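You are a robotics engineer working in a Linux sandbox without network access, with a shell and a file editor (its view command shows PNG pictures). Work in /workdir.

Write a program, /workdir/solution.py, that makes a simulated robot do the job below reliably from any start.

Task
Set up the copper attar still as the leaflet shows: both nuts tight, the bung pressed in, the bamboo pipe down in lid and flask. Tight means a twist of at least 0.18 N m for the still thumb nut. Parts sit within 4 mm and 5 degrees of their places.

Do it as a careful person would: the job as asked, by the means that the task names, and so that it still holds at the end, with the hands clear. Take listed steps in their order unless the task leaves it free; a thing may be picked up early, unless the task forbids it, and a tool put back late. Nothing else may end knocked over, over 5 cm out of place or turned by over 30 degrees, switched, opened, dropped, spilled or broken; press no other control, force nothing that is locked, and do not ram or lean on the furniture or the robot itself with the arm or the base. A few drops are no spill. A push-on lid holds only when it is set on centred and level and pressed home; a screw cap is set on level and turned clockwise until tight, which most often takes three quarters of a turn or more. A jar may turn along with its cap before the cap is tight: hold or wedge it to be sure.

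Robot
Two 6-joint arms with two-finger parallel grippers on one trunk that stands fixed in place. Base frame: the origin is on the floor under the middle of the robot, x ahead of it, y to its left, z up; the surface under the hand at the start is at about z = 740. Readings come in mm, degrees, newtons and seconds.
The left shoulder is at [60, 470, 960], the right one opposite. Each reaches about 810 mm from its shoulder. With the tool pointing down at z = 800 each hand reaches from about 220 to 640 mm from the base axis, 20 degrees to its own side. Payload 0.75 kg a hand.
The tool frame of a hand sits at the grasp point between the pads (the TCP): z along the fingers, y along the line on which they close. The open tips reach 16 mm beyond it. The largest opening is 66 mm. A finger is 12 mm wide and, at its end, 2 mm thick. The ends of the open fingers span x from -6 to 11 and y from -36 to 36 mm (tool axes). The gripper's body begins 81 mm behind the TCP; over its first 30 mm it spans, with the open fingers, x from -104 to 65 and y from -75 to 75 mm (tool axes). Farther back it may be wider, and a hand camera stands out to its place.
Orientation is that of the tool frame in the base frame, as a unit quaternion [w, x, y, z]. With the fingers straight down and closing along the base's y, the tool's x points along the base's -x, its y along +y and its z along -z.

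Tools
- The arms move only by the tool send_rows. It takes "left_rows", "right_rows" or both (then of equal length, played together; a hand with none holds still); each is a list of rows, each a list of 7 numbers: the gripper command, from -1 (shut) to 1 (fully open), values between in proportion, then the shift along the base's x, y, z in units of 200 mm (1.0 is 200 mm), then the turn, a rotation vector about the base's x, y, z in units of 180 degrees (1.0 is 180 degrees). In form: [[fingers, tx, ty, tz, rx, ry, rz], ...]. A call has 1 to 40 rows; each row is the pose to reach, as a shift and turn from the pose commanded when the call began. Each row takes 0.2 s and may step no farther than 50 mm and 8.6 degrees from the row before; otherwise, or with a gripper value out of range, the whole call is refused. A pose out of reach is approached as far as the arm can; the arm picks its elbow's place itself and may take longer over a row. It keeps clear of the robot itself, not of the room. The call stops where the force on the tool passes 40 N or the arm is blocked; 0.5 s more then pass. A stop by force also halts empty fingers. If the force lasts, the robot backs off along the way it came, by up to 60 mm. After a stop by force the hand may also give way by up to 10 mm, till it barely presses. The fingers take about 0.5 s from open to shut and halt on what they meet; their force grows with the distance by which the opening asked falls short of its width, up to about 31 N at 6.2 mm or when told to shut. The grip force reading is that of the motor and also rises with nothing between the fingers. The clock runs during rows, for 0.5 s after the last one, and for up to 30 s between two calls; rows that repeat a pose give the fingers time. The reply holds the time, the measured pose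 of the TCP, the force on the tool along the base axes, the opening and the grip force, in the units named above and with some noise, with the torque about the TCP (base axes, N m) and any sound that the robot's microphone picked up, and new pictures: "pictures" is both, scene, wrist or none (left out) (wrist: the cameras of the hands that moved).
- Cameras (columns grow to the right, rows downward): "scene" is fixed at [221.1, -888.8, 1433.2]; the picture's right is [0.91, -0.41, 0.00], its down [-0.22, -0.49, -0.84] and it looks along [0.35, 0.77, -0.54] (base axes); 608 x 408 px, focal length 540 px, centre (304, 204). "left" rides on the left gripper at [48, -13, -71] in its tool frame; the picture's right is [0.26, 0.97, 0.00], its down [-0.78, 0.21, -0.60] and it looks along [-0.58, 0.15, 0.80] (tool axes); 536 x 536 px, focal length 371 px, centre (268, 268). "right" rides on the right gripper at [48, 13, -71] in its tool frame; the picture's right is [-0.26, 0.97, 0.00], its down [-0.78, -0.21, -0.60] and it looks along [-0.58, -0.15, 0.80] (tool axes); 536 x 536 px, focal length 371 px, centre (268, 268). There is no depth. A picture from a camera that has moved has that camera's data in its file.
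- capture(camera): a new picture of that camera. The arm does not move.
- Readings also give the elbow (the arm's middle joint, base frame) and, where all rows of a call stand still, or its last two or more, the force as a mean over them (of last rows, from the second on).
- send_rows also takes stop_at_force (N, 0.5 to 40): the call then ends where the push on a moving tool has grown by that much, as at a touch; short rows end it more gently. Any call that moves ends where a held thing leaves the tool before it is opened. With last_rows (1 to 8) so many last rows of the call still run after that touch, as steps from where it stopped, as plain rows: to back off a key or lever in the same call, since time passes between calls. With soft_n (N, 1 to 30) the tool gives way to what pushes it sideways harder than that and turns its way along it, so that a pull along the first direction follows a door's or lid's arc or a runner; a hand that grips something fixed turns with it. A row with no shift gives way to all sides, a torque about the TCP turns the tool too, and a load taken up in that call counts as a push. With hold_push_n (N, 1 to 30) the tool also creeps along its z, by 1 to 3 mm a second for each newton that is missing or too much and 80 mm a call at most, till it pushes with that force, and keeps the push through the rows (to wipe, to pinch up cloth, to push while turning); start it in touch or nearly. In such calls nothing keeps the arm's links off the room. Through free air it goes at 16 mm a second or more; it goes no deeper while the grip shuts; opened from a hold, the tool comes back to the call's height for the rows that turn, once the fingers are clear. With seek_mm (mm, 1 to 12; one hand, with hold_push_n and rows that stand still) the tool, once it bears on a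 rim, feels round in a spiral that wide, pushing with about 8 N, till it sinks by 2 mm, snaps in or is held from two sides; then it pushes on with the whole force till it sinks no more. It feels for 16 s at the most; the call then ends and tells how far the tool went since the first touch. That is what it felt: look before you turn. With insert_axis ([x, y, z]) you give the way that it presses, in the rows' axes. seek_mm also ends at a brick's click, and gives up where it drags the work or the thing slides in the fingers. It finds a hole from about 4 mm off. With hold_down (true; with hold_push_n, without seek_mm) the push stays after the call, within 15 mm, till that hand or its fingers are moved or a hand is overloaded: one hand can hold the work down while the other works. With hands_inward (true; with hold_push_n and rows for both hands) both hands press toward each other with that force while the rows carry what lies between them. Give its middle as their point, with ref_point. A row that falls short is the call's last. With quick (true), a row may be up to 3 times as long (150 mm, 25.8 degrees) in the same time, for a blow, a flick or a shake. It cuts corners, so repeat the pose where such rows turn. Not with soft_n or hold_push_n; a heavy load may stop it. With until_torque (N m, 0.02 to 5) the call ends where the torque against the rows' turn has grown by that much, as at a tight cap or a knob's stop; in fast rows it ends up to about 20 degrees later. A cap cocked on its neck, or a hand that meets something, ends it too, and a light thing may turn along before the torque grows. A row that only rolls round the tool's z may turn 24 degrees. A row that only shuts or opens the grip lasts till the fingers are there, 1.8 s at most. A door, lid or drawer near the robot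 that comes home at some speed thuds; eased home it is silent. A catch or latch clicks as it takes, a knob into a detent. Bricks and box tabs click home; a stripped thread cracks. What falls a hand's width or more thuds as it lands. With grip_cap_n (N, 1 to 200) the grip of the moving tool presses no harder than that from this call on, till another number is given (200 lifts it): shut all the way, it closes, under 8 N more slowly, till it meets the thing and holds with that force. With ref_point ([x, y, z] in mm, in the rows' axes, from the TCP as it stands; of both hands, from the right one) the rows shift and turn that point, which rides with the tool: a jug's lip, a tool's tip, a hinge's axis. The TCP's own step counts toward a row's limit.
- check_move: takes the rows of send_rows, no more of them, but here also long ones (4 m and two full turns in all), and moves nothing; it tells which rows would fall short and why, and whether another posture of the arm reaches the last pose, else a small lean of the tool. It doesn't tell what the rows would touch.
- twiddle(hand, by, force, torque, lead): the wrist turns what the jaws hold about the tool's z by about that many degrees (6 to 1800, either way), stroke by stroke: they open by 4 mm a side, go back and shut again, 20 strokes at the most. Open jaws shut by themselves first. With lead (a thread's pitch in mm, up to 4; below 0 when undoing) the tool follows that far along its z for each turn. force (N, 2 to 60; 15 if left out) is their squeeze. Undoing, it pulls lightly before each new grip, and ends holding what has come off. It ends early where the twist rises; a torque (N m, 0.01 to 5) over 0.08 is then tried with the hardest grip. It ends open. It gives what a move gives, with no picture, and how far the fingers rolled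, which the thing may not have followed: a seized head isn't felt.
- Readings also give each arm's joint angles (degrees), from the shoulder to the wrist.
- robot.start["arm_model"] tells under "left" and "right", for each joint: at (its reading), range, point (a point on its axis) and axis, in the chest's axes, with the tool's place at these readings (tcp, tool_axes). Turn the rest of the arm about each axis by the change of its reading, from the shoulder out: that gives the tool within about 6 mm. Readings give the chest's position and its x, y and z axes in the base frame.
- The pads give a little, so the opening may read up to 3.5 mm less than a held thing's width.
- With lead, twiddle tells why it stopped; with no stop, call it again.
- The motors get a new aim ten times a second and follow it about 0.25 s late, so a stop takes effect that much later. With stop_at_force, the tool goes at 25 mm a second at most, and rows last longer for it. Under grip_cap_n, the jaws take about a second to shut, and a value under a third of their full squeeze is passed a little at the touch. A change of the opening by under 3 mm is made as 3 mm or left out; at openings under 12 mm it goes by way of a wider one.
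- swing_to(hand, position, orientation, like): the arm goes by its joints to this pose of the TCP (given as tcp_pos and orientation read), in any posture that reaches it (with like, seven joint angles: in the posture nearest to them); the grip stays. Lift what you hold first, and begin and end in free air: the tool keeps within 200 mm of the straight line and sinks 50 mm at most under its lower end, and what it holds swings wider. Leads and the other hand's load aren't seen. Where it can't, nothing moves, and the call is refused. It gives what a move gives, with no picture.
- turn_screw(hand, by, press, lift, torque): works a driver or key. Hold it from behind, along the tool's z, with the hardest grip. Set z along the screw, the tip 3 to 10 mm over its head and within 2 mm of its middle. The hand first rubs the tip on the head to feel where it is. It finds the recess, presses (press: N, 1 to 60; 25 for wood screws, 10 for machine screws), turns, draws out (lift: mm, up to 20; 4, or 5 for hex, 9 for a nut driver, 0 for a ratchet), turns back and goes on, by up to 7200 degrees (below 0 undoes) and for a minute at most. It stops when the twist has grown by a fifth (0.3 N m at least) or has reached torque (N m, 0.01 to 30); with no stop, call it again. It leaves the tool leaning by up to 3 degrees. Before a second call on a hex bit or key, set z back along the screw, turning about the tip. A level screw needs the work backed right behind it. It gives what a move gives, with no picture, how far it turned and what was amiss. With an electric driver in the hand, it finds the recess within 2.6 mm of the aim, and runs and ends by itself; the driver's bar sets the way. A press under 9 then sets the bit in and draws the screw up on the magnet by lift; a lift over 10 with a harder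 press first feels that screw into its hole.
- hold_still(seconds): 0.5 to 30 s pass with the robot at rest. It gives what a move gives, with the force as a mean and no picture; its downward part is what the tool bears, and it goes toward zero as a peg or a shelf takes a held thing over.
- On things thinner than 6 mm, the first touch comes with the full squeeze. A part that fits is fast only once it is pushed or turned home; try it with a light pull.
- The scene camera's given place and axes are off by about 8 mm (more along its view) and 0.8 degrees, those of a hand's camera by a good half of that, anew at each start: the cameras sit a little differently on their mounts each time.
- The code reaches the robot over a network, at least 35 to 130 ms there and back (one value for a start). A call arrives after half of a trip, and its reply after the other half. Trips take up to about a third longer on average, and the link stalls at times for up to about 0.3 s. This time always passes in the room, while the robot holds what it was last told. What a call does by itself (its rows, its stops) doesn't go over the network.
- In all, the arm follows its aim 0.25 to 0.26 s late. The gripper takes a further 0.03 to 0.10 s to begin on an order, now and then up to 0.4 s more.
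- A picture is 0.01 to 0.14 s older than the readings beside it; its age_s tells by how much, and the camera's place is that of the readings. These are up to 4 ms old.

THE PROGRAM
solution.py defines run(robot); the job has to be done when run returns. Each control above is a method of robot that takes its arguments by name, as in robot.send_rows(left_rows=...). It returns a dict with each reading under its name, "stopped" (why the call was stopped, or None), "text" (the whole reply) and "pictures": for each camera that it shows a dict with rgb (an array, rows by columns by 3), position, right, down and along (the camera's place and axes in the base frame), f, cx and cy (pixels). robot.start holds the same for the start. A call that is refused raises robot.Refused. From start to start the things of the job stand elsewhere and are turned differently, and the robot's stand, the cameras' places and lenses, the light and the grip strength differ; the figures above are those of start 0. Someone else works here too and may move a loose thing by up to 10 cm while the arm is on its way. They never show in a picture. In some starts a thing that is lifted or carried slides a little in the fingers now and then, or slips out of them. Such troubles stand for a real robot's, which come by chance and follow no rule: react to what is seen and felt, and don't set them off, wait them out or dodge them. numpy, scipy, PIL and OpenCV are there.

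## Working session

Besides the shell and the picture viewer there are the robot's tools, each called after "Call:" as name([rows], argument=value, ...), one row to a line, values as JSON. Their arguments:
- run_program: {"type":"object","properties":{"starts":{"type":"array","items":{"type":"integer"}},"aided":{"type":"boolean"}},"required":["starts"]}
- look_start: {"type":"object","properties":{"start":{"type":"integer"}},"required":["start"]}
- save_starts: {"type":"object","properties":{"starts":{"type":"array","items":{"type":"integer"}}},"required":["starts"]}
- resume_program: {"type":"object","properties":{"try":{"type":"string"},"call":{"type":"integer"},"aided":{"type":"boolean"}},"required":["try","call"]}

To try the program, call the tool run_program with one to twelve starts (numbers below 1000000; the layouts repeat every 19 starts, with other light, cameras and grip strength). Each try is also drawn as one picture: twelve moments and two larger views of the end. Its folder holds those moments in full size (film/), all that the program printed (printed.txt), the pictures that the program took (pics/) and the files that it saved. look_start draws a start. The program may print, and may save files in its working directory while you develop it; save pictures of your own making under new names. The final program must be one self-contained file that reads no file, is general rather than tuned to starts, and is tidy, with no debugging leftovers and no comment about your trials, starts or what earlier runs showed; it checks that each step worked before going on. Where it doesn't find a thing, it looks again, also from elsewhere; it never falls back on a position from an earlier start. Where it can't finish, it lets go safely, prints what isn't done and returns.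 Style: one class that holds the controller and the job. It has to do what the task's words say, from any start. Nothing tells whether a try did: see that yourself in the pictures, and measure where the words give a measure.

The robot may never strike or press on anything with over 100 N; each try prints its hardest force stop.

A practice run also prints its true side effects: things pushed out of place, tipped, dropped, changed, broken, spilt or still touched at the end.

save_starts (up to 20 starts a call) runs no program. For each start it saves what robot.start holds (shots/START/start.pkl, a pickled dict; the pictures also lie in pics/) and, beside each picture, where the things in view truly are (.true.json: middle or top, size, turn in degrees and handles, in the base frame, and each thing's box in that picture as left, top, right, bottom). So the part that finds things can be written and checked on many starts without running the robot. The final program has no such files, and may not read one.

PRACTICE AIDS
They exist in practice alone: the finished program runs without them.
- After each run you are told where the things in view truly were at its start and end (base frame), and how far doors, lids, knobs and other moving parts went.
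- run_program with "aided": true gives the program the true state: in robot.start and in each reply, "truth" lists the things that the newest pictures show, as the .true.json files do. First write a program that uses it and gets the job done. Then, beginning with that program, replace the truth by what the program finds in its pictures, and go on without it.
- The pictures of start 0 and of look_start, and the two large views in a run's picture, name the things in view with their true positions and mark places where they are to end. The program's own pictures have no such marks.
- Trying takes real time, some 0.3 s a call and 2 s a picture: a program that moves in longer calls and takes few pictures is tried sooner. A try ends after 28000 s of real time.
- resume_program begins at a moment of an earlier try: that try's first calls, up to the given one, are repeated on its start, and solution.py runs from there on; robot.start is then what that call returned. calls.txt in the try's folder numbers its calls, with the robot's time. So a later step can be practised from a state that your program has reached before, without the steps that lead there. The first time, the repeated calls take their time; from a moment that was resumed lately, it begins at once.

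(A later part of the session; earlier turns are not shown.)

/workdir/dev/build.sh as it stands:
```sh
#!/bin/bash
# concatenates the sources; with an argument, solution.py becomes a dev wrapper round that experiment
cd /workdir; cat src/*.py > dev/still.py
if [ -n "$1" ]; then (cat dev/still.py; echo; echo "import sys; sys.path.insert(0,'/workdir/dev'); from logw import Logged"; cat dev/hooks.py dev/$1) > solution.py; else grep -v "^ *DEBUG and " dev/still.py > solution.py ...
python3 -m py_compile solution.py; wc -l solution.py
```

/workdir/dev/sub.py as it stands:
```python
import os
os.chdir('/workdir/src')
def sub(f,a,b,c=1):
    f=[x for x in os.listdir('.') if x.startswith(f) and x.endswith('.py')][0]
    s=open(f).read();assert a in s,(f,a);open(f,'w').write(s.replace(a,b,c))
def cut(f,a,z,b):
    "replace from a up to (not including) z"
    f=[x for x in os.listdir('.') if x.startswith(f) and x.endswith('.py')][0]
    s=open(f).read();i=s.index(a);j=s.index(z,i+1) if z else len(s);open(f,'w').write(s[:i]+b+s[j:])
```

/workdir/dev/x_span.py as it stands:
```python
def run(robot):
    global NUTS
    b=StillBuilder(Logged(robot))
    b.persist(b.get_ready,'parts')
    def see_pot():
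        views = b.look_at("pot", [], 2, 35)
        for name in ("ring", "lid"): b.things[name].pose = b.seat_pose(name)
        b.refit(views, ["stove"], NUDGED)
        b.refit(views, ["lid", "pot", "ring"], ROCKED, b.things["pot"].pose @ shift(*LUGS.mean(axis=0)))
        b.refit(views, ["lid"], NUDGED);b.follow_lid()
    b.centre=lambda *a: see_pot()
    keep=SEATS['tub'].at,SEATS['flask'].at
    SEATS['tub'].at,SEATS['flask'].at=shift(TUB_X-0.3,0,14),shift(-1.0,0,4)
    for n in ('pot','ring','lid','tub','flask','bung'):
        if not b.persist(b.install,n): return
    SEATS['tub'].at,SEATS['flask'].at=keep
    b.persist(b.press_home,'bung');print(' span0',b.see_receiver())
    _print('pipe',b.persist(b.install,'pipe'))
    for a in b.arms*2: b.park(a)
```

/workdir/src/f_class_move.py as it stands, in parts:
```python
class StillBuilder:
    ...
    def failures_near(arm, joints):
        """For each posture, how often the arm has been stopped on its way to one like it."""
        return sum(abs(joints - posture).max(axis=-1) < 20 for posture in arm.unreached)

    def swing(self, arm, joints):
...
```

```bash
cd /workdir/dev; python3 - <<'E'
from sub import *
sub('f_','''                else:
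                    arm.unreached''','''                elif not options:
                    arm.unreached''')
E
cd ..; bash dev/build.sh x_span.py
```

```text
2332 solution.py
```

Call:
run_program(starts=[218,224,207,208,210,213,219,221,223])

```text
start 218: the program crashed; ended at 110 s after 62 calls; force stops 0; side effects: none; picture: runs/071_start218/film.png
truly, at the start (base frame, mm): clay stove middle [465.0, 0.0, 787.0], turned -90.0 degrees; spirit burner middle [261.0, 470.0, 757.0], turned -128.0 degrees; still pot middle [619.0, 329.0, 800.0], turned 174.0 degrees; steam sieve middle [641.0, 494.0, 785.0], turned 115.0 degrees; petal basket middle [402.0, 539.0, 770.0], turned -21.0 degrees; sealing ring middle [305.0, 73.0, 744.0], turned -92.0 degrees; still lid middle [379.0, 322.0, 766.0], turned 6.0 degrees; cooling tub middle [479.0, -286.0, 772.0], turned 92.0 degrees; receiver flask middle [546.0, -423.0, 802.0], turned 79.0 degrees; bamboo pipe middle [360.0, -321.0, 811.0], turned -87.0 degrees; still thumb nut middle [304.0, -167.0, 748.0], turned 169.0 degrees; still thumb nut middle [599.0, -81.0, 748.0], turned -123.0 degrees; cork bung middle [259.0, -346.0, 752.0], turned 74.0 degrees; nut holder middle [310.0, -65.0, 750.0], turned -90.0 degrees; pipe holder middle [360.0, -321.0, 782.0], turned -87.0 degrees
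truly, at the end (base frame, mm): clay stove middle [465.0, 0.0, 787.0], turned -90.0 degrees; spirit burner middle [261.0, 470.0, 757.0], turned -128.0 degrees; still pot middle [619.0, 329.0, 800.0], turned 174.0 degrees; steam sieve middle [641.0, 494.0, 785.0], turned 115.0 degrees; petal basket middle [402.0, 539.0, 770.0], turned -21.0 degrees; sealing ring middle [305.0, 73.0, 744.0], turned -92.0 degrees; still lid middle [379.0, 322.0, 766.0], turned 6.0 degrees; cooling tub middle [479.0, -286.0, 772.0], turned 92.0 degrees; receiver flask middle [546.0, -423.0, 802.0], turned 79.0 degrees; bamboo pipe middle [360.0, -321.0, 811.0], turned -87.0 degrees; still thumb nut middle [304.0, -167.0, 748.0], turned 169.0 degrees; cork bung middle [259.0, -346.0, 752.0], turned 74.0 degrees; pipe holder middle [360.0, -321.0, 782.0], turned -87.0 degrees
Traceback (most recent call last):
  File "solution.py", line 2328, in run
    if not b.persist(b.install,n): return
           ~~~~~~~~~^^^^^^^^^^^^^
  File "solution.py", line 2301, in _p
    save(b,tag);r=_persist(b,step,name)
    ~~~~^^^^^^^
  File "solution.py", line 2254, in save
    _pk.dump(_state(b),open('state_%s.pkl'%tag,'wb'));print('\n== saved',tag,'call',b.robot.n,'t=%d'%b.reply['time_s'],'cpu %d'%_t.process_time())
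    ~~~~~~~~^^^^^^^^^^^^^^^^^^^^^^^^^^^^^^^^^^^^^^^^^
AttributeError: Can't get local object 'run.<locals>.<lambda>'

start 224: the program crashed; ended at 108 s after 62 calls; force stops 0; side effects: none; picture: runs/071_start224/film.png
truly, at the start (base frame, mm): clay stove middle [526.0, 7.0, 787.0], turned 95.0 degrees; spirit burner middle [457.0, 406.0, 757.0], turned -103.0 degrees; still pot middle [538.0, 269.0, 800.0], turned -91.0 degrees; steam sieve middle [649.0, 452.0, 785.0], turned -5.0 degrees; petal basket middle [472.0, 541.0, 770.0], turned 1.0 degrees; sealing ring middle [306.0, 81.0, 744.0], turned -96.0 degrees; still lid middle [300.0, 302.0, 766.0], turned -1.0 degrees; cooling tub middle [555.0, -292.0, 772.0], turned -93.0 degrees; receiver flask middle [490.0, -470.0, 802.0], turned 160.0 degrees; bamboo pipe middle [384.0, -332.0, 811.0], turned -95.0 degrees; still thumb nut middle [263.0, -131.0, 748.0], turned 170.0 degrees; still thumb nut middle [242.0, 107.0, 751.0], turned 105.0 degrees; cork bung middle [386.0, -124.0, 752.0], turned -108.0 degrees; nut holder middle [310.0, -65.0, 750.0], turned -90.0 degrees; pipe holder middle [384.0, -332.0, 782.0], turned -95.0 degrees
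truly, at the end (base frame, mm): clay stove middle [526.0, 7.0, 787.0], turned 95.0 degrees; spirit burner middle [457.0, 406.0, 757.0], turned -103.0 degrees; still pot middle [538.0, 269.0, 800.0], turned -91.0 degrees; steam sieve middle [649.0, 452.0, 785.0], turned -5.0 degrees; petal basket middle [472.0, 541.0, 770.0], turned 1.0 degrees; sealing ring middle [306.0, 81.0, 744.0], turned -96.0 degrees; still lid middle [300.0, 302.0, 766.0], turned -1.0 degrees; cooling tub middle [555.0, -292.0, 772.0], turned -93.0 degrees; receiver flask middle [490.0, -470.0, 802.0], turned 160.0 degrees; bamboo pipe middle [384.0, -332.0, 811.0], turned -95.0 degrees; still thumb nut middle [242.0, 107.0, 751.0], turned 105.0 degrees; pipe holder middle [384.0, -332.0, 782.0], turned -95.0 degrees
Traceback (most recent call last):
  File "solution.py", line 2328, in run
    if not b.persist(b.install,n): return
           ~~~~~~~~~^^^^^^^^^^^^^
  File "solution.py", line 2301, in _p
    save(b,tag);r=_persist(b,step,name)
    ~~~~^^^^^^^
  File "solution.py", line 2254, in save
    _pk.dump(_state(b),open('state_%s.pkl'%tag,'wb'));print('\n== saved',tag,'call',b.robot.n,'t=%d'%b.reply['time_s'],'cpu %d'%_t.process_time())
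    ~~~~~~~~^^^^^^^^^^^^^^^^^^^^^^^^^^^^^^^^^^^^^^^^^
AttributeError: Can't get local object 'run.<locals>.<lambda>'

start 207: the program crashed; ended at 110 s after 62 calls; force stops 0; side effects: none; picture: runs/071_start207/film.png
truly, at the start (base frame, mm): clay stove middle [435.0, -110.0, 787.0], turned -89.0 degrees; still pot middle [438.0, 213.0, 800.0], turned -5.0 degrees; steam sieve middle [442.0, 413.0, 785.0], turned -86.0 degrees; petal basket middle [312.0, 394.0, 770.0], turned 70.0 degrees; sealing ring middle [256.0, 4.0, 744.0], turned -86.0 degrees; still lid middle [262.0, 195.0, 766.0], turned 11.0 degrees; cooling tub middle [538.0, -406.0, 772.0], turned 87.0 degrees; receiver flask middle [460.0, -564.0, 802.0], turned -59.0 degrees; bamboo pipe middle [328.0, -440.0, 811.0], turned -94.0 degrees; still thumb nut middle [264.0, -361.0, 748.0], turned -157.0 degrees; still thumb nut middle [410.0, -345.0, 748.0], turned -161.0 degrees; cork bung middle [412.0, -431.0, 752.0], turned 47.0 degrees; nut holder middle [260.0, -165.0, 750.0], turned -90.0 degrees; pipe holder middle [328.0, -440.0, 782.0], turned -94.0 degrees; leaflet middle [667.0, -11.0, 873.0], turned -94.0 degrees
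truly, at the end (base frame, mm): clay stove middle [435.0, -110.0, 787.0], turned -89.0 degrees; still pot middle [438.0, 213.0, 800.0], turned -5.0 degrees; steam sieve middle [442.0, 413.0, 785.0], turned -86.0 degrees; petal basket middle [312.0, 394.0, 770.0], turned 70.0 degrees; sealing ring middle [256.0, 4.0, 744.0], turned -86.0 degrees; still lid middle [262.0, 195.0, 766.0], turned 11.0 degrees; cooling tub middle [538.0, -406.0, 772.0], turned 87.0 degrees; receiver flask middle [460.0, -564.0, 802.0], turned -59.0 degrees; bamboo pipe middle [328.0, -440.0, 811.0], turned -94.0 degrees; still thumb nut middle [264.0, -361.0, 748.0], turned -157.0 degrees; still thumb nut middle [410.0, -345.0, 748.0], turned -161.0 degrees; cork bung middle [412.0, -431.0, 752.0], turned 47.0 degrees; pipe holder middle [328.0, -440.0, 782.0], turned -94.0 degrees
Traceback (most recent call last):
  File "solution.py", line 2328, in run
    if not b.persist(b.install,n): return
           ~~~~~~~~~^^^^^^^^^^^^^
  File "solution.py", line 2301, in _p
    save(b,tag);r=_persist(b,step,name)
    ~~~~^^^^^^^
  File "solution.py", line 2254, in save
    _pk.dump(_state(b),open('state_%s.pkl'%tag,'wb'));print('\n== saved',tag,'call',b.robot.n,'t=%d'%b.reply['time_s'],'cpu %d'%_t.process_time())
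    ~~~~~~~~^^^^^^^^^^^^^^^^^^^^^^^^^^^^^^^^^^^^^^^^^
AttributeError: Can't get local object 'run.<locals>.<lambda>'

start 208: the program crashed; ended at 109 s after 62 calls; force stops 0; side effects: none; picture: runs/071_start208/film.png
truly, at the start (base frame, mm): clay stove middle [605.0, 53.0, 787.0], turned -93.0 degrees; spirit burner middle [422.0, 466.0, 757.0], turned -167.0 degrees; still pot middle [632.0, 330.0, 800.0], turned -92.0 degrees; steam sieve middle [761.0, 488.0, 785.0], turned -11.0 degrees; petal basket middle [521.0, 484.0, 770.0], turned 90.0 degrees; sealing ring middle [401.0, 129.0, 744.0], turned -94.0 degrees; still lid middle [425.0, 306.0, 766.0], turned 4.0 degrees; cooling tub middle [680.0, -224.0, 772.0], turned 10.0 degrees; receiver flask middle [604.0, -442.0, 802.0], turned 14.0 degrees; bamboo pipe middle [402.0, -293.0, 811.0], turned -73.0 degrees; still thumb nut middle [350.0, 19.0, 748.0], turned -71.0 degrees; still thumb nut middle [533.0, -222.0, 748.0], turned -177.0 degrees; cork bung middle [400.0, -136.0, 752.0], turned 1.0 degrees; nut holder middle [410.0, -15.0, 750.0], turned -90.0 degrees; pipe holder middle [402.0, -293.0, 782.0], turned -73.0 degrees
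truly, at the end (base frame, mm): clay stove middle [605.0, 53.0, 787.0], turned -93.0 degrees; spirit burner middle [422.0, 466.0, 757.0], turned -167.0 degrees; still pot middle [632.0, 330.0, 800.0], turned -92.0 degrees; steam sieve middle [761.0, 488.0, 785.0], turned -11.0 degrees; petal basket middle [521.0, 484.0, 770.0], turned 90.0 degrees; sealing ring middle [401.0, 129.0, 744.0], turned -94.0 degrees; still lid middle [425.0, 306.0, 766.0], turned 4.0 degrees; cooling tub middle [680.0, -224.0, 772.0], turned 10.0 degrees; receiver flask middle [604.0, -442.0, 802.0], turned 14.0 degrees; bamboo pipe middle [402.0, -293.0, 811.0], turned -73.0 degrees; still thumb nut middle [350.0, 19.0, 748.0], turned -71.0 degrees; still thumb nut middle [533.0, -222.0, 748.0], turned -177.0 degrees; cork bung middle [400.0, -136.0, 752.0], turned 1.0 degrees; leaflet middle [853.0, 134.0, 873.0], turned -96.0 degrees; pipe holder middle [402.0, -293.0, 782.0], turned -73.0 degrees
Traceback (most recent call last):
  File "solution.py", line 2328, in run
    if not b.persist(b.install,n): return
           ~~~~~~~~~^^^^^^^^^^^^^
  File "solution.py", line 2301, in _p
    save(b,tag);r=_persist(b,step,name)
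    ~~~~^^^^^^^
  File "solution.py", line 2254, in save
    _pk.dump(_state(b),open('state_%s.pkl'%tag,'wb'));print('\n== saved',tag,'call',b.robot.n,'t=%d'%b.reply['time_s'],'cpu %d'%_t.process_time())
    ~~~~~~~~^^^^^^^^^^^^^^^^^^^^^^^^^^^^^^^^^^^^^^^^^
AttributeError: Can't get local object 'run.<locals>.<lambda>'

start 210: the program crashed; ended at 111 s after 62 calls; force stops 0; side effects: none; picture: runs/071_start210/film.png
truly, at the start (base frame, mm): clay stove middle [553.0, 69.0, 787.0], turned -90.0 degrees; spirit burner middle [338.0, 542.0, 757.0], turned 67.0 degrees; still pot middle [555.0, 320.0, 800.0], turned -90.0 degrees; steam sieve middle [761.0, 341.0, 785.0], turned 56.0 degrees; petal basket middle [568.0, 529.0, 770.0], turned -36.0 degrees; sealing ring middle [361.0, 136.0, 744.0], turned -80.0 degrees; still lid middle [365.0, 338.0, 766.0], turned 0.0 degrees; cooling tub middle [533.0, -216.0, 772.0], turned -81.0 degrees; receiver flask middle [709.0, -323.0, 802.0], turned -103.0 degrees; bamboo pipe middle [419.0, -293.0, 811.0], turned -90.0 degrees; still thumb nut middle [393.0, -135.0, 748.0], turned 98.0 degrees; still thumb nut middle [354.0, 203.0, 751.0], turned 170.0 degrees; cork bung middle [310.0, -118.0, 752.0], turned -139.0 degrees; nut holder middle [360.0, -15.0, 750.0], turned -90.0 degrees; pipe holder middle [419.0, -293.0, 782.0], turned -90.0 degrees
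truly, at the end (base frame, mm): clay stove middle [553.0, 69.0, 787.0], turned -90.0 degrees; spirit burner middle [338.0, 542.0, 757.0], turned 67.0 degrees; still pot middle [555.0, 320.0, 800.0], turned -90.0 degrees; steam sieve middle [761.0, 341.0, 785.0], turned 56.0 degrees; petal basket middle [568.0, 529.0, 770.0], turned -36.0 degrees; sealing ring middle [361.0, 136.0, 744.0], turned -80.0 degrees; still lid middle [365.0, 338.0, 766.0], turned 0.0 degrees; cooling tub middle [533.0, -216.0, 772.0], turned -81.0 degrees; receiver flask middle [709.0, -323.0, 802.0], turned -103.0 degrees; bamboo pipe middle [419.0, -293.0, 811.0], turned -90.0 degrees; still thumb nut middle [393.0, -135.0, 748.0], turned 98.0 degrees; still thumb nut middle [354.0, 203.0, 751.0], turned 170.0 degrees; cork bung middle [310.0, -118.0, 752.0], turned -139.0 degrees; pipe holder middle [419.0, -293.0, 782.0], turned -90.0 degrees
Traceback (most recent call last):
  File "solution.py", line 2328, in run
    if not b.persist(b.install,n): return
           ~~~~~~~~~^^^^^^^^^^^^^
  File "solution.py", line 2301, in _p
    save(b,tag);r=_persist(b,step,name)
    ~~~~^^^^^^^
  File "solution.py", line 2254, in save
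    _pk.dump(_state(b),open('state_%s.pkl'%tag,'wb'));print('\n== saved',tag,'call',b.robot.n,'t=%d'%b.reply['time_s'],'cpu %d'%_t.process_time())
    ~~~~~~~~^^^^^^^^^^^^^^^^^^^^^^^^^^^^^^^^^^^^^^^^^
AttributeError: Can't get local object 'run.<locals>.<lambda>'

start 213: the program crashed; ended at 108 s after 62 calls; force stops 0; side effects: none; picture: runs/071_start213/film.png
truly, at the start (base frame, mm): clay stove middle [498.0, 46.0, 787.0], turned -91.0 degrees; spirit burner middle [287.0, 463.0, 757.0], turned -21.0 degrees; still pot middle [493.0, 318.0, 800.0], turned -95.0 degrees; steam sieve middle [698.0, 499.0, 785.0], turned 131.0 degrees; petal basket middle [500.0, 447.0, 770.0], turned -84.0 degrees; sealing ring middle [316.0, 132.0, 744.0], turned -98.0 degrees; still lid middle [296.0, 302.0, 766.0], turned 0.0 degrees; cooling tub middle [577.0, -232.0, 772.0], turned 102.0 degrees; receiver flask middle [556.0, -401.0, 802.0], turned 94.0 degrees; bamboo pipe middle [358.0, -272.0, 811.0], turned -97.0 degrees; still thumb nut middle [317.0, 79.0, 756.0], turned -123.0 degrees; still thumb nut middle [287.0, -248.0, 748.0], turned -28.0 degrees; cork bung middle [450.0, -227.0, 752.0], turned -147.0 degrees; nut holder middle [310.0, -15.0, 750.0], turned -90.0 degrees; pipe holder middle [358.0, -272.0, 782.0], turned -97.0 degrees
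truly, at the end (base frame, mm): clay stove middle [498.0, 46.0, 787.0], turned -91.0 degrees; spirit burner middle [287.0, 463.0, 757.0], turned -21.0 degrees; still pot middle [493.0, 318.0, 800.0], turned -95.0 degrees; steam sieve middle [698.0, 499.0, 785.0], turned 131.0 degrees; petal basket middle [500.0, 447.0, 770.0], turned -84.0 degrees; still lid middle [296.0, 302.0, 766.0], turned 0.0 degrees; cooling tub middle [577.0, -232.0, 772.0], turned 102.0 degrees; receiver flask middle [556.0, -401.0, 802.0], turned 94.0 degrees; bamboo pipe middle [358.0, -272.0, 811.0], turned -97.0 degrees; still thumb nut middle [287.0, -248.0, 748.0], turned -28.0 degrees; cork bung middle [450.0, -227.0, 752.0], turned -147.0 degrees; leaflet middle [774.0, 151.0, 873.0], turned -90.0 degrees; pipe holder middle [358.0, -272.0, 782.0], turned -97.0 degrees
Traceback (most recent call last):
  File "solution.py", line 2328, in run
    if not b.persist(b.install,n): return
           ~~~~~~~~~^^^^^^^^^^^^^
  File "solution.py", line 2301, in _p
    save(b,tag);r=_persist(b,step,name)
    ~~~~^^^^^^^
  File "solution.py", line 2254, in save
    _pk.dump(_state(b),open('state_%s.pkl'%tag,'wb'));print('\n== saved',tag,'call',b.robot.n,'t=%d'%b.reply['time_s'],'cpu %d'%_t.process_time())
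    ~~~~~~~~^^^^^^^^^^^^^^^^^^^^^^^^^^^^^^^^^^^^^^^^^
AttributeError: Can't get local object 'run.<locals>.<lambda>'

start 219: the program crashed; ended at 108 s after 62 calls; force stops 0; side effects: none; picture: runs/071_start219/film.png
truly, at the start (base frame, mm): clay stove middle [541.0, -49.0, 787.0], turned -91.0 degrees; spirit burner middle [594.0, 366.0, 757.0], turned 119.0 degrees; still pot middle [560.0, 211.0, 800.0], turned -93.0 degrees; steam sieve middle [719.0, 361.0, 785.0], turned -67.0 degrees; petal basket middle [473.0, 422.0, 770.0], turned 105.0 degrees; sealing ring middle [357.0, -17.0, 744.0], turned -81.0 degrees; still lid middle [364.0, 243.0, 766.0], turned -5.0 degrees; cooling tub middle [642.0, -403.0, 772.0], turned -65.0 degrees; receiver flask middle [576.0, -588.0, 802.0], turned -89.0 degrees; bamboo pipe middle [363.0, -364.0, 811.0], turned -77.0 degrees; still thumb nut middle [357.0, -30.0, 748.0], turned -143.0 degrees; still thumb nut middle [375.0, -159.0, 760.0], turned -138.0 degrees; cork bung middle [465.0, -270.0, 752.0], turned -5.0 degrees; nut holder middle [381.0, -165.0, 750.0], turned -119.0 degrees; pipe holder middle [363.0, -364.0, 782.0], turned -77.0 degrees
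truly, at the end (base frame, mm): clay stove middle [541.0, -49.0, 787.0], turned -91.0 degrees; spirit burner middle [594.0, 366.0, 757.0], turned 119.0 degrees; still pot middle [560.0, 211.0, 800.0], turned -93.0 degrees; steam sieve middle [719.0, 361.0, 785.0], turned -67.0 degrees; petal basket middle [473.0, 422.0, 770.0], turned 105.0 degrees; sealing ring middle [357.0, -17.0, 744.0], turned -81.0 degrees; still lid middle [364.0, 243.0, 766.0], turned -5.0 degrees; cooling tub middle [642.0, -403.0, 772.0], turned -65.0 degrees; receiver flask middle [576.0, -588.0, 802.0], turned -89.0 degrees; bamboo pipe middle [363.0, -364.0, 811.0], turned -77.0 degrees; still thumb nut middle [357.0, -30.0, 748.0], turned -143.0 degrees; still thumb nut middle [375.0, -159.0, 760.0], turned -138.0 degrees; cork bung middle [465.0, -270.0, 752.0], turned -5.0 degrees; pipe holder middle [363.0, -364.0, 782.0], turned -77.0 degrees; leaflet middle [802.0, 50.0, 873.0], turned -83.0 degrees
Traceback (most recent call last):
  File "solution.py", line 2328, in run
    if not b.persist(b.install,n): return
           ~~~~~~~~~^^^^^^^^^^^^^
  File "solution.py", line 2301, in _p
    save(b,tag);r=_persist(b,step,name)
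    ~~~~^^^^^^^
  File "solution.py", line 2254, in save
    _pk.dump(_state(b),open('state_%s.pkl'%tag,'wb'));print('\n== saved',tag,'call',b.robot.n,'t=%d'%b.reply['time_s'],'cpu %d'%_t.process_time())
    ~~~~~~~~^^^^^^^^^^^^^^^^^^^^^^^^^^^^^^^^^^^^^^^^^
AttributeError: Can't get local object 'run.<locals>.<lambda>'

start 221: the program crashed; ended at 111 s after 62 calls; force stops 0; side effects: none; picture: runs/071_start221/film.png
truly, at the start (base frame, mm): clay stove middle [474.0, -121.0, 787.0], turned -87.0 degrees; spirit burner middle [301.0, 352.0, 757.0], turned 28.0 degrees; still pot middle [540.0, 196.0, 800.0], turned -84.0 degrees; steam sieve middle [536.0, 386.0, 785.0], turned 116.0 degrees; petal basket middle [410.0, 353.0, 770.0], turned 0.0 degrees; sealing ring middle [303.0, -28.0, 744.0], turned -87.0 degrees; still lid middle [314.0, 174.0, 766.0], turned 13.0 degrees; cooling tub middle [657.0, -324.0, 772.0], turned 177.0 degrees; receiver flask middle [643.0, -532.0, 802.0], turned 130.0 degrees; bamboo pipe middle [379.0, -458.0, 811.0], turned -82.0 degrees; still thumb nut middle [247.0, -185.0, 748.0], turned -6.0 degrees; still thumb nut middle [315.0, -294.0, 748.0], turned 92.0 degrees; cork bung middle [284.0, -480.0, 752.0], turned -166.0 degrees; nut holder middle [310.0, -165.0, 750.0], turned -90.0 degrees; pipe holder middle [379.0, -458.0, 782.0], turned -82.0 degrees
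truly, at the end (base frame, mm): clay stove middle [474.0, -121.0, 787.0], turned -87.0 degrees; spirit burner middle [301.0, 352.0, 757.0], turned 28.0 degrees; still pot middle [540.0, 196.0, 800.0], turned -84.0 degrees; steam sieve middle [536.0, 386.0, 785.0], turned 116.0 degrees; petal basket middle [410.0, 353.0, 770.0], turned 0.0 degrees; sealing ring middle [303.0, -28.0, 744.0], turned -87.0 degrees; still lid middle [314.0, 174.0, 766.0], turned 13.0 degrees; cooling tub middle [657.0, -324.0, 772.0], turned 177.0 degrees; receiver flask middle [643.0, -532.0, 802.0], turned 130.0 degrees; bamboo pipe middle [379.0, -458.0, 811.0], turned -82.0 degrees; still thumb nut middle [247.0, -185.0, 748.0], turned -6.0 degrees; still thumb nut middle [315.0, -294.0, 748.0], turned 92.0 degrees; cork bung middle [284.0, -480.0, 752.0], turned -166.0 degrees; pipe holder middle [379.0, -458.0, 782.0], turned -82.0 degrees
Traceback (most recent call last):
  File "solution.py", line 2328, in run
    if not b.persist(b.install,n): return
           ~~~~~~~~~^^^^^^^^^^^^^
  File "solution.py", line 2301, in _p
    save(b,tag);r=_persist(b,step,name)
    ~~~~^^^^^^^
  File "solution.py", line 2254, in save
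    _pk.dump(_state(b),open('state_%s.pkl'%tag,'wb'));print('\n== saved',tag,'call',b.robot.n,'t=%d'%b.reply['time_s'],'cpu %d'%_t.process_time())
    ~~~~~~~~^^^^^^^^^^^^^^^^^^^^^^^^^^^^^^^^^^^^^^^^^
AttributeError: Can't get local object 'run.<locals>.<lambda>'

start 223: the program crashed; ended at 108 s after 62 calls; force stops 0; side effects: none; picture: runs/071_start223/film.png
truly, at the start (base frame, mm): clay stove middle [519.0, -2.0, 787.0], turned -84.0 degrees; spirit burner middle [437.0, 390.0, 757.0], turned -165.0 degrees; still pot middle [512.0, 269.0, 800.0], turned -92.0 degrees; steam sieve middle [693.0, 389.0, 785.0], turned 67.0 degrees; petal basket middle [486.0, 493.0, 770.0], turned -123.0 degrees; sealing ring middle [324.0, 79.0, 744.0], turned -75.0 degrees; still lid middle [322.0, 261.0, 766.0], turned -2.0 degrees; cooling tub middle [562.0, -273.0, 772.0], turned -73.0 degrees; receiver flask middle [582.0, -446.0, 802.0], turned -112.0 degrees; bamboo pipe middle [332.0, -376.0, 811.0], turned -69.0 degrees; still thumb nut middle [286.0, -225.0, 748.0], turned -180.0 degrees; still thumb nut middle [326.0, 108.0, 748.0], turned -141.0 degrees; cork bung middle [309.0, -160.0, 752.0], turned -42.0 degrees; nut holder middle [310.0, -65.0, 750.0], turned -90.0 degrees; pipe holder middle [332.0, -376.0, 782.0], turned -69.0 degrees
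truly, at the end (base frame, mm): clay stove middle [519.0, -2.0, 787.0], turned -84.0 degrees; spirit burner middle [437.0, 390.0, 757.0], turned -165.0 degrees; still pot middle [512.0, 269.0, 800.0], turned -92.0 degrees; steam sieve middle [693.0, 389.0, 785.0], turned 67.0 degrees; petal basket middle [486.0, 493.0, 770.0], turned -123.0 degrees; sealing ring middle [324.0, 79.0, 744.0], turned -75.0 degrees; still lid middle [322.0, 261.0, 766.0], turned -2.0 degrees; cooling tub middle [562.0, -273.0, 772.0], turned -73.0 degrees; receiver flask middle [582.0, -446.0, 802.0], turned -112.0 degrees; bamboo pipe middle [332.0, -376.0, 811.0], turned -69.0 degrees; still thumb nut middle [286.0, -225.0, 748.0], turned -180.0 degrees; still thumb nut middle [326.0, 108.0, 748.0], turned -141.0 degrees; cork bung middle [309.0, -160.0, 752.0], turned -42.0 degrees; pipe holder middle [332.0, -376.0, 782.0], turned -69.0 degrees
Traceback (most recent call last):
  File "solution.py", line 2328, in run
    if not b.persist(b.install,n): return
           ~~~~~~~~~^^^^^^^^^^^^^
  File "solution.py", line 2301, in _p
    save(b,tag);r=_persist(b,step,name)
    ~~~~^^^^^^^
  File "solution.py", line 2254, in save
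    _pk.dump(_state(b),open('state_%s.pkl'%tag,'wb'));print('\n== saved',tag,'call',b.robot.n,'t=%d'%b.reply['time_s'],'cpu %d'%_t.process_time())
    ~~~~~~~~^^^^^^^^^^^^^^^^^^^^^^^^^^^^^^^^^^^^^^^^^
AttributeError: Can't get local object 'run.<locals>.<lambda>'
```

```bash
cd /workdir; sed -i 's/    b.centre=lambda/    StillBuilder.centre=lambda/; /global NUTS/d' dev/x_span.py; bash dev/build.sh x_span.py; tail -22 solution.py; rm -rf runs/071_*/pics; df -h /workdir | tail -1
```

```text
2331 solution.py
    views=[b.photograph(a) for a in b.arms if not a.parked]
    for names in (['lid'],['flask','bung'],['pipe']): b.refit(views,names,IN_SEAT)
    s=inverse(b.things['stove'].pose);P=s@b.things['pipe'].pose
    print('\n',tag,'spout',_f(apply(s@b.things['lid'].pose,[0,0,50])),'foot',_f(b.on_stove('flask')),'bung',_f(b.on_stove('bung')),'short',_f(apply(P,[-LEG_X,0,56])),'long',_f(apply(P,[LEG_X,0,0])),'rot',_f(rotation_vector(P)))
def run(robot):
    b=StillBuilder(Logged(robot))
    b.persist(b.get_ready,'parts')
    def see_pot():
        views = b.look_at("pot", [], 2, 35)
        for name in ("ring", "lid"): b.things[name].pose = b.seat_pose(name)
        b.refit(views, ["stove"], NUDGED)
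        b.refit(views, ["lid", "pot", "ring"], ROCKED, b.things["pot"].pose @ shift(*LUGS.mean(axis=0)))
        b.refit(views, ["lid"], NUDGED);b.follow_lid()
    StillBuilder.centre=lambda *a: see_pot()
    keep=SEATS['tub'].at,SEATS['flask'].at
    SEATS['tub'].at,SEATS['flask'].at=shift(TUB_X-0.3,0,14),shift(-1.0,0,4)
    for n in ('pot','ring','lid','tub','flask','bung'):
        if not b.persist(b.install,n): return
    SEATS['tub'].at,SEATS['flask'].at=keep
    b.persist(b.press_home,'bung');print(' span0',b.see_receiver())
    _print('pipe',b.persist(b.install,'pipe'))
    for a in b.arms*2: b.park(a)
/dev/vda        252G   21G   61G  26% /
```

Call:
run_program(starts=[218,224,207,208,210,213,219,221])

```text
start 218: the program ran to its end; ended at 1119 s after 639 calls; force stops 0; side effects: none; picture: runs/072_start218/film.png
truly, at the start (base frame, mm): clay stove middle [465.0, 0.0, 787.0], turned -90.0 degrees; spirit burner middle [261.0, 470.0, 757.0], turned -128.0 degrees; still pot middle [619.0, 329.0, 800.0], turned 174.0 degrees; steam sieve middle [641.0, 494.0, 785.0], turned 115.0 degrees; petal basket middle [402.0, 539.0, 770.0], turned -21.0 degrees; sealing ring middle [305.0, 73.0, 744.0], turned -92.0 degrees; still lid middle [379.0, 322.0, 766.0], turned 6.0 degrees; cooling tub middle [479.0, -286.0, 772.0], turned 92.0 degrees; receiver flask middle [546.0, -423.0, 802.0], turned 79.0 degrees; bamboo pipe middle [360.0, -321.0, 811.0], turned -87.0 degrees; still thumb nut middle [304.0, -167.0, 748.0], turned 169.0 degrees; still thumb nut middle [599.0, -81.0, 748.0], turned -123.0 degrees; cork bung middle [259.0, -346.0, 752.0], turned 74.0 degrees; nut holder middle [310.0, -65.0, 750.0], turned -90.0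 degrees; pipe holder middle [360.0, -321.0, 782.0], turned -87.0 degrees
truly, at the end (base frame, mm): clay stove middle [465.0, 0.0, 787.0], turned -90.0 degrees; spirit burner middle [261.0, 470.0, 757.0], turned -128.0 degrees; still pot middle [464.0, 87.0, 855.0], turned 90.0 degrees; steam sieve middle [641.0, 494.0, 785.0], turned 115.0 degrees; petal basket middle [402.0, 539.0, 770.0], turned -21.0 degrees; sealing ring middle [465.0, 87.0, 893.0], turned -53.0 degrees; still lid middle [463.0, 87.0, 923.0], turned 90.0 degrees; cooling tub middle [465.0, -92.0, 787.0], turned -65.0 degrees; receiver flask middle [466.0, -92.0, 822.0], turned 98.0 degrees; bamboo pipe middle [465.0, -2.0, 930.0], turned -89.0 degrees; still thumb nut middle [304.0, -167.0, 748.0], turned 169.0 degrees; still thumb nut middle [599.0, -81.0, 748.0], turned -123.0 degrees; cork bung middle [466.0, -91.0, 884.0], turned -20.0 degrees; pipe holder middle [356.0, -321.0, 782.0], turned -88.0 degrees
pipe True

start 224: the program ran to its end; ended at 1684 s after 956 calls; force stops 1, the hardest at 40 N; side effects: none; picture: runs/072_start224/film.png
truly, at the start (base frame, mm): clay stove middle [526.0, 7.0, 787.0], turned 95.0 degrees; spirit burner middle [457.0, 406.0, 757.0], turned -103.0 degrees; still pot middle [538.0, 269.0, 800.0], turned -91.0 degrees; steam sieve middle [649.0, 452.0, 785.0], turned -5.0 degrees; petal basket middle [472.0, 541.0, 770.0], turned 1.0 degrees; sealing ring middle [306.0, 81.0, 744.0], turned -96.0 degrees; still lid middle [300.0, 302.0, 766.0], turned -1.0 degrees; cooling tub middle [555.0, -292.0, 772.0], turned -93.0 degrees; receiver flask middle [490.0, -470.0, 802.0], turned 160.0 degrees; bamboo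 pipe middle [384.0, -332.0, 811.0], turned -95.0 degrees; still thumb nut middle [263.0, -131.0, 748.0], turned 170.0 degrees; still thumb nut middle [242.0, 107.0, 751.0], turned 105.0 degrees; cork bung middle [386.0, -124.0, 752.0], turned -108.0 degrees; nut holder middle [310.0, -65.0, 750.0], turned -90.0 degrees; pipe holder middle [384.0, -332.0, 782.0], turned -95.0 degrees
truly, at the end (base frame, mm): clay stove middle [526.0, 7.0, 787.0], turned 95.0 degrees; spirit burner middle [457.0, 406.0, 757.0], turned -103.0 degrees; still pot middle [535.0, -76.0, 855.0], turned -85.0 degrees; steam sieve middle [649.0, 452.0, 785.0], turned -5.0 degrees; petal basket middle [472.0, 541.0, 770.0], turned 1.0 degrees; sealing ring middle [534.0, -77.0, 893.0], turned -151.0 degrees; still lid middle [535.0, -77.0, 923.0], turned 95.0 degrees; cooling tub middle [519.0, 99.0, 787.0], turned 73.0 degrees; receiver flask middle [520.0, 99.0, 822.0], turned -142.0 degrees; bamboo pipe middle [527.0, 11.0, 930.0], turned 95.0 degrees; still thumb nut middle [375.0, -3.0, 748.0], turned -143.0 degrees; cork bung middle [520.0, 99.0, 884.0], turned -104.0 degrees; pipe holder middle [383.0, -333.0, 782.0], turned -95.0 degrees
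pipe True

start 207: the program ran to its end; ended at 845 s after 491 calls; force stops 0; side effects: none; picture: runs/072_start207/film.png
truly, at the start (base frame, mm): clay stove middle [435.0, -110.0, 787.0], turned -89.0 degrees; still pot middle [438.0, 213.0, 800.0], turned -5.0 degrees; steam sieve middle [442.0, 413.0, 785.0], turned -86.0 degrees; petal basket middle [312.0, 394.0, 770.0], turned 70.0 degrees; sealing ring middle [256.0, 4.0, 744.0], turned -86.0 degrees; still lid middle [262.0, 195.0, 766.0], turned 11.0 degrees; cooling tub middle [538.0, -406.0, 772.0], turned 87.0 degrees; receiver flask middle [460.0, -564.0, 802.0], turned -59.0 degrees; bamboo pipe middle [328.0, -440.0, 811.0], turned -94.0 degrees; still thumb nut middle [264.0, -361.0, 748.0], turned -157.0 degrees; still thumb nut middle [410.0, -345.0, 748.0], turned -161.0 degrees; cork bung middle [412.0, -431.0, 752.0], turned 47.0 degrees; nut holder middle [260.0, -165.0, 750.0], turned -90.0 degrees; pipe holder middle [328.0, -440.0, 782.0], turned -94.0 degrees; leaflet middle [667.0, -11.0, 873.0], turned -94.0 degrees
truly, at the end (base frame, mm): clay stove middle [435.0, -110.0, 787.0], turned -89.0 degrees; still pot middle [436.0, -22.0, 855.0], turned -89.0 degrees; petal basket middle [312.0, 394.0, 770.0], turned 70.0 degrees; sealing ring middle [435.0, -23.0, 893.0], turned -130.0 degrees; still lid middle [435.0, -21.0, 923.0], turned -89.0 degrees; cooling tub middle [438.0, -198.0, 787.0], turned 87.0 degrees; receiver flask middle [439.0, -197.0, 822.0], turned 156.0 degrees; bamboo pipe middle [437.0, -110.0, 928.0], turned -88.0 degrees; still thumb nut middle [264.0, -361.0, 748.0], turned -157.0 degrees; still thumb nut middle [410.0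, -345.0, 748.0], turned -161.0 degrees; cork bung middle [439.0, -197.0, 884.0], turned -43.0 degrees; pipe holder middle [328.0, -440.0, 782.0], turned -94.0 degrees
pipe True

start 208: the program ran to its end; ended at 1233 s after 756 calls; force stops 0; side effects: none; picture: runs/072_start208/film.png
truly, at the start (base frame, mm): clay stove middle [605.0, 53.0, 787.0], turned -93.0 degrees; spirit burner middle [422.0, 466.0, 757.0], turned -167.0 degrees; still pot middle [632.0, 330.0, 800.0], turned -92.0 degrees; steam sieve middle [761.0, 488.0, 785.0], turned -11.0 degrees; petal basket middle [521.0, 484.0, 770.0], turned 90.0 degrees; sealing ring middle [401.0, 129.0, 744.0], turned -94.0 degrees; still lid middle [425.0, 306.0, 766.0], turned 4.0 degrees; cooling tub middle [680.0, -224.0, 772.0], turned 10.0 degrees; receiver flask middle [604.0, -442.0, 802.0], turned 14.0 degrees; bamboo pipe middle [402.0, -293.0, 811.0], turned -73.0 degrees; still thumb nut middle [350.0, 19.0, 748.0], turned -71.0 degrees; still thumb nut middle [533.0, -222.0, 748.0], turned -177.0 degrees; cork bung middle [400.0, -136.0, 752.0], turned 1.0 degrees; nut holder middle [410.0, -15.0, 750.0], turned -90.0 degrees; pipe holder middle [402.0, -293.0, 782.0], turned -73.0 degrees
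truly, at the end (base frame, mm): clay stove middle [605.0, 53.0, 787.0], turned -93.0 degrees; spirit burner middle [422.0, 466.0, 757.0], turned -167.0 degrees; still pot middle [611.0, 137.0, 855.0], turned -95.0 degrees; steam sieve middle [761.0, 488.0, 785.0], turned -11.0 degrees; petal basket middle [521.0, 484.0, 770.0], turned 90.0 degrees; sealing ring middle [612.0, 138.0, 893.0], turned -131.0 degrees; still lid middle [612.0, 137.0, 923.0], turned -95.0 degrees; cooling tub middle [601.0, -38.0, 787.0], turned 31.0 degrees; receiver flask middle [601.0, -38.0, 822.0], turned -10.0 degrees; bamboo pipe middle [607.0, 49.0, 927.0], turned -93.0 degrees; still thumb nut middle [350.0, 19.0, 748.0], turned -71.0 degrees; still thumb nut middle [533.0, -222.0, 748.0], turned -177.0 degrees; cork bung middle [601.0, -37.0, 884.0], turned 78.0 degrees; pipe holder middle [401.0, -293.0, 782.0], turned -73.0 degrees
pipe True

start 210: the program ran to its end; ended at 965 s after 550 calls; force stops 0; side effects: none; picture: runs/072_start210/film.png
truly, at the start (base frame, mm): clay stove middle [553.0, 69.0, 787.0], turned -90.0 degrees; spirit burner middle [338.0, 542.0, 757.0], turned 67.0 degrees; still pot middle [555.0, 320.0, 800.0], turned -90.0 degrees; steam sieve middle [761.0, 341.0, 785.0], turned 56.0 degrees; petal basket middle [568.0, 529.0, 770.0], turned -36.0 degrees; sealing ring middle [361.0, 136.0, 744.0], turned -80.0 degrees; still lid middle [365.0, 338.0, 766.0], turned 0.0 degrees; cooling tub middle [533.0, -216.0, 772.0], turned -81.0 degrees; receiver flask middle [709.0, -323.0, 802.0], turned -103.0 degrees; bamboo pipe middle [419.0, -293.0, 811.0], turned -90.0 degrees; still thumb nut middle [393.0,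 -135.0, 748.0], turned 98.0 degrees; still thumb nut middle [354.0, 203.0, 751.0], turned 170.0 degrees; cork bung middle [310.0, -118.0, 752.0], turned -139.0 degrees; nut holder middle [360.0, -15.0, 750.0], turned -90.0 degrees; pipe holder middle [419.0, -293.0, 782.0], turned -90.0 degrees
truly, at the end (base frame, mm): clay stove middle [553.0, 69.0, 787.0], turned -90.0 degrees; spirit burner middle [338.0, 542.0, 757.0], turned 67.0 degrees; still pot middle [556.0, 156.0, 855.0], turned -90.0 degrees; steam sieve middle [761.0, 341.0, 785.0], turned 56.0 degrees; petal basket middle [568.0, 529.0, 770.0], turned -36.0 degrees; still lid middle [555.0, 155.0, 923.0], turned 90.0 degrees; cooling tub middle [553.0, -21.0, 787.0], turned -167.0 degrees; receiver flask middle [552.0, -20.0, 822.0], turned -59.0 degrees; bamboo pipe middle [554.0, 67.0, 927.0], turned -91.0 degrees; still thumb nut middle [393.0, -135.0, 748.0], turned 98.0 degrees; still thumb nut middle [496.0, 400.0, 748.0], turned 132.0 degrees; cork bung middle [552.0, -19.0, 884.0], turned 135.0 degrees; pipe holder middle [418.0, -293.0, 782.0], turned -90.0 degrees
pipe True

start 213: the program ran to its end; ended at 1250 s after 773 calls; force stops 0; side effects: none; picture: runs/072_start213/film.png
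truly, at the start (base frame, mm): clay stove middle [498.0, 46.0, 787.0], turned -91.0 degrees; spirit burner middle [287.0, 463.0, 757.0], turned -21.0 degrees; still pot middle [493.0, 318.0, 800.0], turned -95.0 degrees; steam sieve middle [698.0, 499.0, 785.0], turned 131.0 degrees; petal basket middle [500.0, 447.0, 770.0], turned -84.0 degrees; sealing ring middle [316.0, 132.0, 744.0], turned -98.0 degrees; still lid middle [296.0, 302.0, 766.0], turned 0.0 degrees; cooling tub middle [577.0, -232.0, 772.0], turned 102.0 degrees; receiver flask middle [556.0, -401.0, 802.0], turned 94.0 degrees; bamboo pipe middle [358.0, -272.0, 811.0], turned -97.0 degrees; still thumb nut middle [317.0, 79.0, 756.0], turned -123.0 degrees; still thumb nut middle [287.0, -248.0, 748.0], turned -28.0 degrees; cork bung middle [450.0, -227.0, 752.0], turned -147.0 degrees; nut holder middle [310.0, -15.0, 750.0], turned -90.0 degrees; pipe holder middle [358.0, -272.0, 782.0], turned -97.0 degrees
truly, at the end (base frame, mm): clay stove middle [498.0, 46.0, 787.0], turned -91.0 degrees; spirit burner middle [287.0, 463.0, 757.0], turned -21.0 degrees; still pot middle [505.0, 131.0, 855.0], turned -91.0 degrees; steam sieve middle [698.0, 499.0, 785.0], turned 131.0 degrees; petal basket middle [500.0, 447.0, 770.0], turned -84.0 degrees; sealing ring middle [503.0, 133.0, 893.0], turned -88.0 degrees; still lid middle [503.0, 131.0, 923.0], turned -91.0 degrees; cooling tub middle [496.0, -46.0, 787.0], turned 113.0 degrees; receiver flask middle [497.0, -45.0, 822.0], turned 101.0 degrees; bamboo pipe middle [501.0, 42.0, 929.0], turned -92.0 degrees; still thumb nut middle [463.0, 290.0, 748.0], turned 72.0 degrees; still thumb nut middle [287.0, -248.0, 748.0], turned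 -28.0 degrees; cork bung middle [497.0, -45.0, 884.0], turned 176.0 degrees; pipe holder middle [356.0, -272.0, 782.0], turned -98.0 degrees
pipe True

start 219: the program ran to its end; ended at 1182 s after 695 calls; force stops 0; side effects: none; picture: runs/072_start219/film.png
truly, at the start (base frame, mm): clay stove middle [541.0, -49.0, 787.0], turned -91.0 degrees; spirit burner middle [594.0, 366.0, 757.0], turned 119.0 degrees; still pot middle [560.0, 211.0, 800.0], turned -93.0 degrees; steam sieve middle [719.0, 361.0, 785.0], turned -67.0 degrees; petal basket middle [473.0, 422.0, 770.0], turned 105.0 degrees; sealing ring middle [357.0, -17.0, 744.0], turned -81.0 degrees; still lid middle [364.0, 243.0, 766.0], turned -5.0 degrees; cooling tub middle [642.0, -403.0, 772.0], turned -65.0 degrees; receiver flask middle [576.0, -588.0, 802.0], turned -89.0 degrees; bamboo pipe middle [363.0, -364.0, 811.0], turned -77.0 degrees; still thumb nut middle [357.0, -30.0, 748.0], turned -143.0 degrees; still thumb nut middle [375.0, -159.0, 760.0], turned -138.0 degrees; cork bung middle [465.0, -270.0, 752.0], turned -5.0 degrees; nut holder middle [381.0, -165.0, 750.0], turned -119.0 degrees; pipe holder middle [363.0, -364.0, 782.0], turned -77.0 degrees
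truly, at the end (base frame, mm): clay stove middle [541.0, -49.0, 787.0], turned -91.0 degrees; spirit burner middle [594.0, 366.0, 757.0], turned 119.0 degrees; still pot middle [542.0, 36.0, 855.0], turned -90.0 degrees; steam sieve middle [719.0, 361.0, 785.0], turned -67.0 degrees; petal basket middle [473.0, 422.0, 770.0], turned 105.0 degrees; still lid middle [543.0, 35.0, 923.0], turned -90.0 degrees; cooling tub middle [539.0, -141.0, 787.0], turned -49.0 degrees; receiver flask middle [540.0, -140.0, 822.0], turned -47.0 degrees; bamboo pipe middle [541.0, -53.0, 927.0], turned -91.0 degrees; still thumb nut middle [357.0, -30.0, 748.0], turned -143.0 degrees; still thumb nut middle [375.0, -159.0, 760.0], turned -138.0 degrees; cork bung middle [540.0, -140.0, 884.0], turned -63.0 degrees; pipe holder middle [360.0, -364.0, 782.0], turned -78.0 degrees
pipe True

start 221: the program ran to its end; ended at 1132 s after 639 calls; force stops 0; side effects: none; picture: runs/072_start221/film.png
truly, at the start (base frame, mm): clay stove middle [474.0, -121.0, 787.0], turned -87.0 degrees; spirit burner middle [301.0, 352.0, 757.0], turned 28.0 degrees; still pot middle [540.0, 196.0, 800.0], turned -84.0 degrees; steam sieve middle [536.0, 386.0, 785.0], turned 116.0 degrees; petal basket middle [410.0, 353.0, 770.0], turned 0.0 degrees; sealing ring middle [303.0, -28.0, 744.0], turned -87.0 degrees; still lid middle [314.0, 174.0, 766.0], turned 13.0 degrees; cooling tub middle [657.0, -324.0, 772.0], turned 177.0 degrees; receiver flask middle [643.0, -532.0, 802.0], turned 130.0 degrees; bamboo pipe middle [379.0, -458.0, 811.0], turned -82.0 degrees; still thumb nut middle [247.0, -185.0, 748.0], turned -6.0 degrees; still thumb nut middle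 [315.0, -294.0, 748.0], turned 92.0 degrees; cork bung middle [284.0, -480.0, 752.0], turned -166.0 degrees; nut holder middle [310.0, -165.0, 750.0], turned -90.0 degrees; pipe holder middle [379.0, -458.0, 782.0], turned -82.0 degrees
truly, at the end (base frame, mm): clay stove middle [474.0, -121.0, 787.0], turned -87.0 degrees; spirit burner middle [301.0, 352.0, 757.0], turned 28.0 degrees; still pot middle [472.0, -34.0, 855.0], turned -87.0 degrees; steam sieve middle [536.0, 386.0, 785.0], turned 116.0 degrees; petal basket middle [410.0, 353.0, 770.0], turned 0.0 degrees; sealing ring middle [472.0, -35.0, 893.0], turned -94.0 degrees; still lid middle [474.0, -34.0, 923.0], turned -87.0 degrees; cooling tub middle [480.0, -212.0, 787.0], turned 123.0 degrees; receiver flask middle [480.0, -211.0, 822.0], turned 176.0 degrees; bamboo pipe middle [476.0, -123.0, 930.0], turned -88.0 degrees; still thumb nut middle [247.0, -185.0, 748.0], turned -6.0 degrees; still thumb nut middle [315.0, -294.0, 748.0], turned 92.0 degrees; cork bung middle [480.0, -211.0, 884.0], turned 107.0 degrees; pipe holder middle [377.0, -458.0, 782.0], turned -83.0 degrees
pipe True
```

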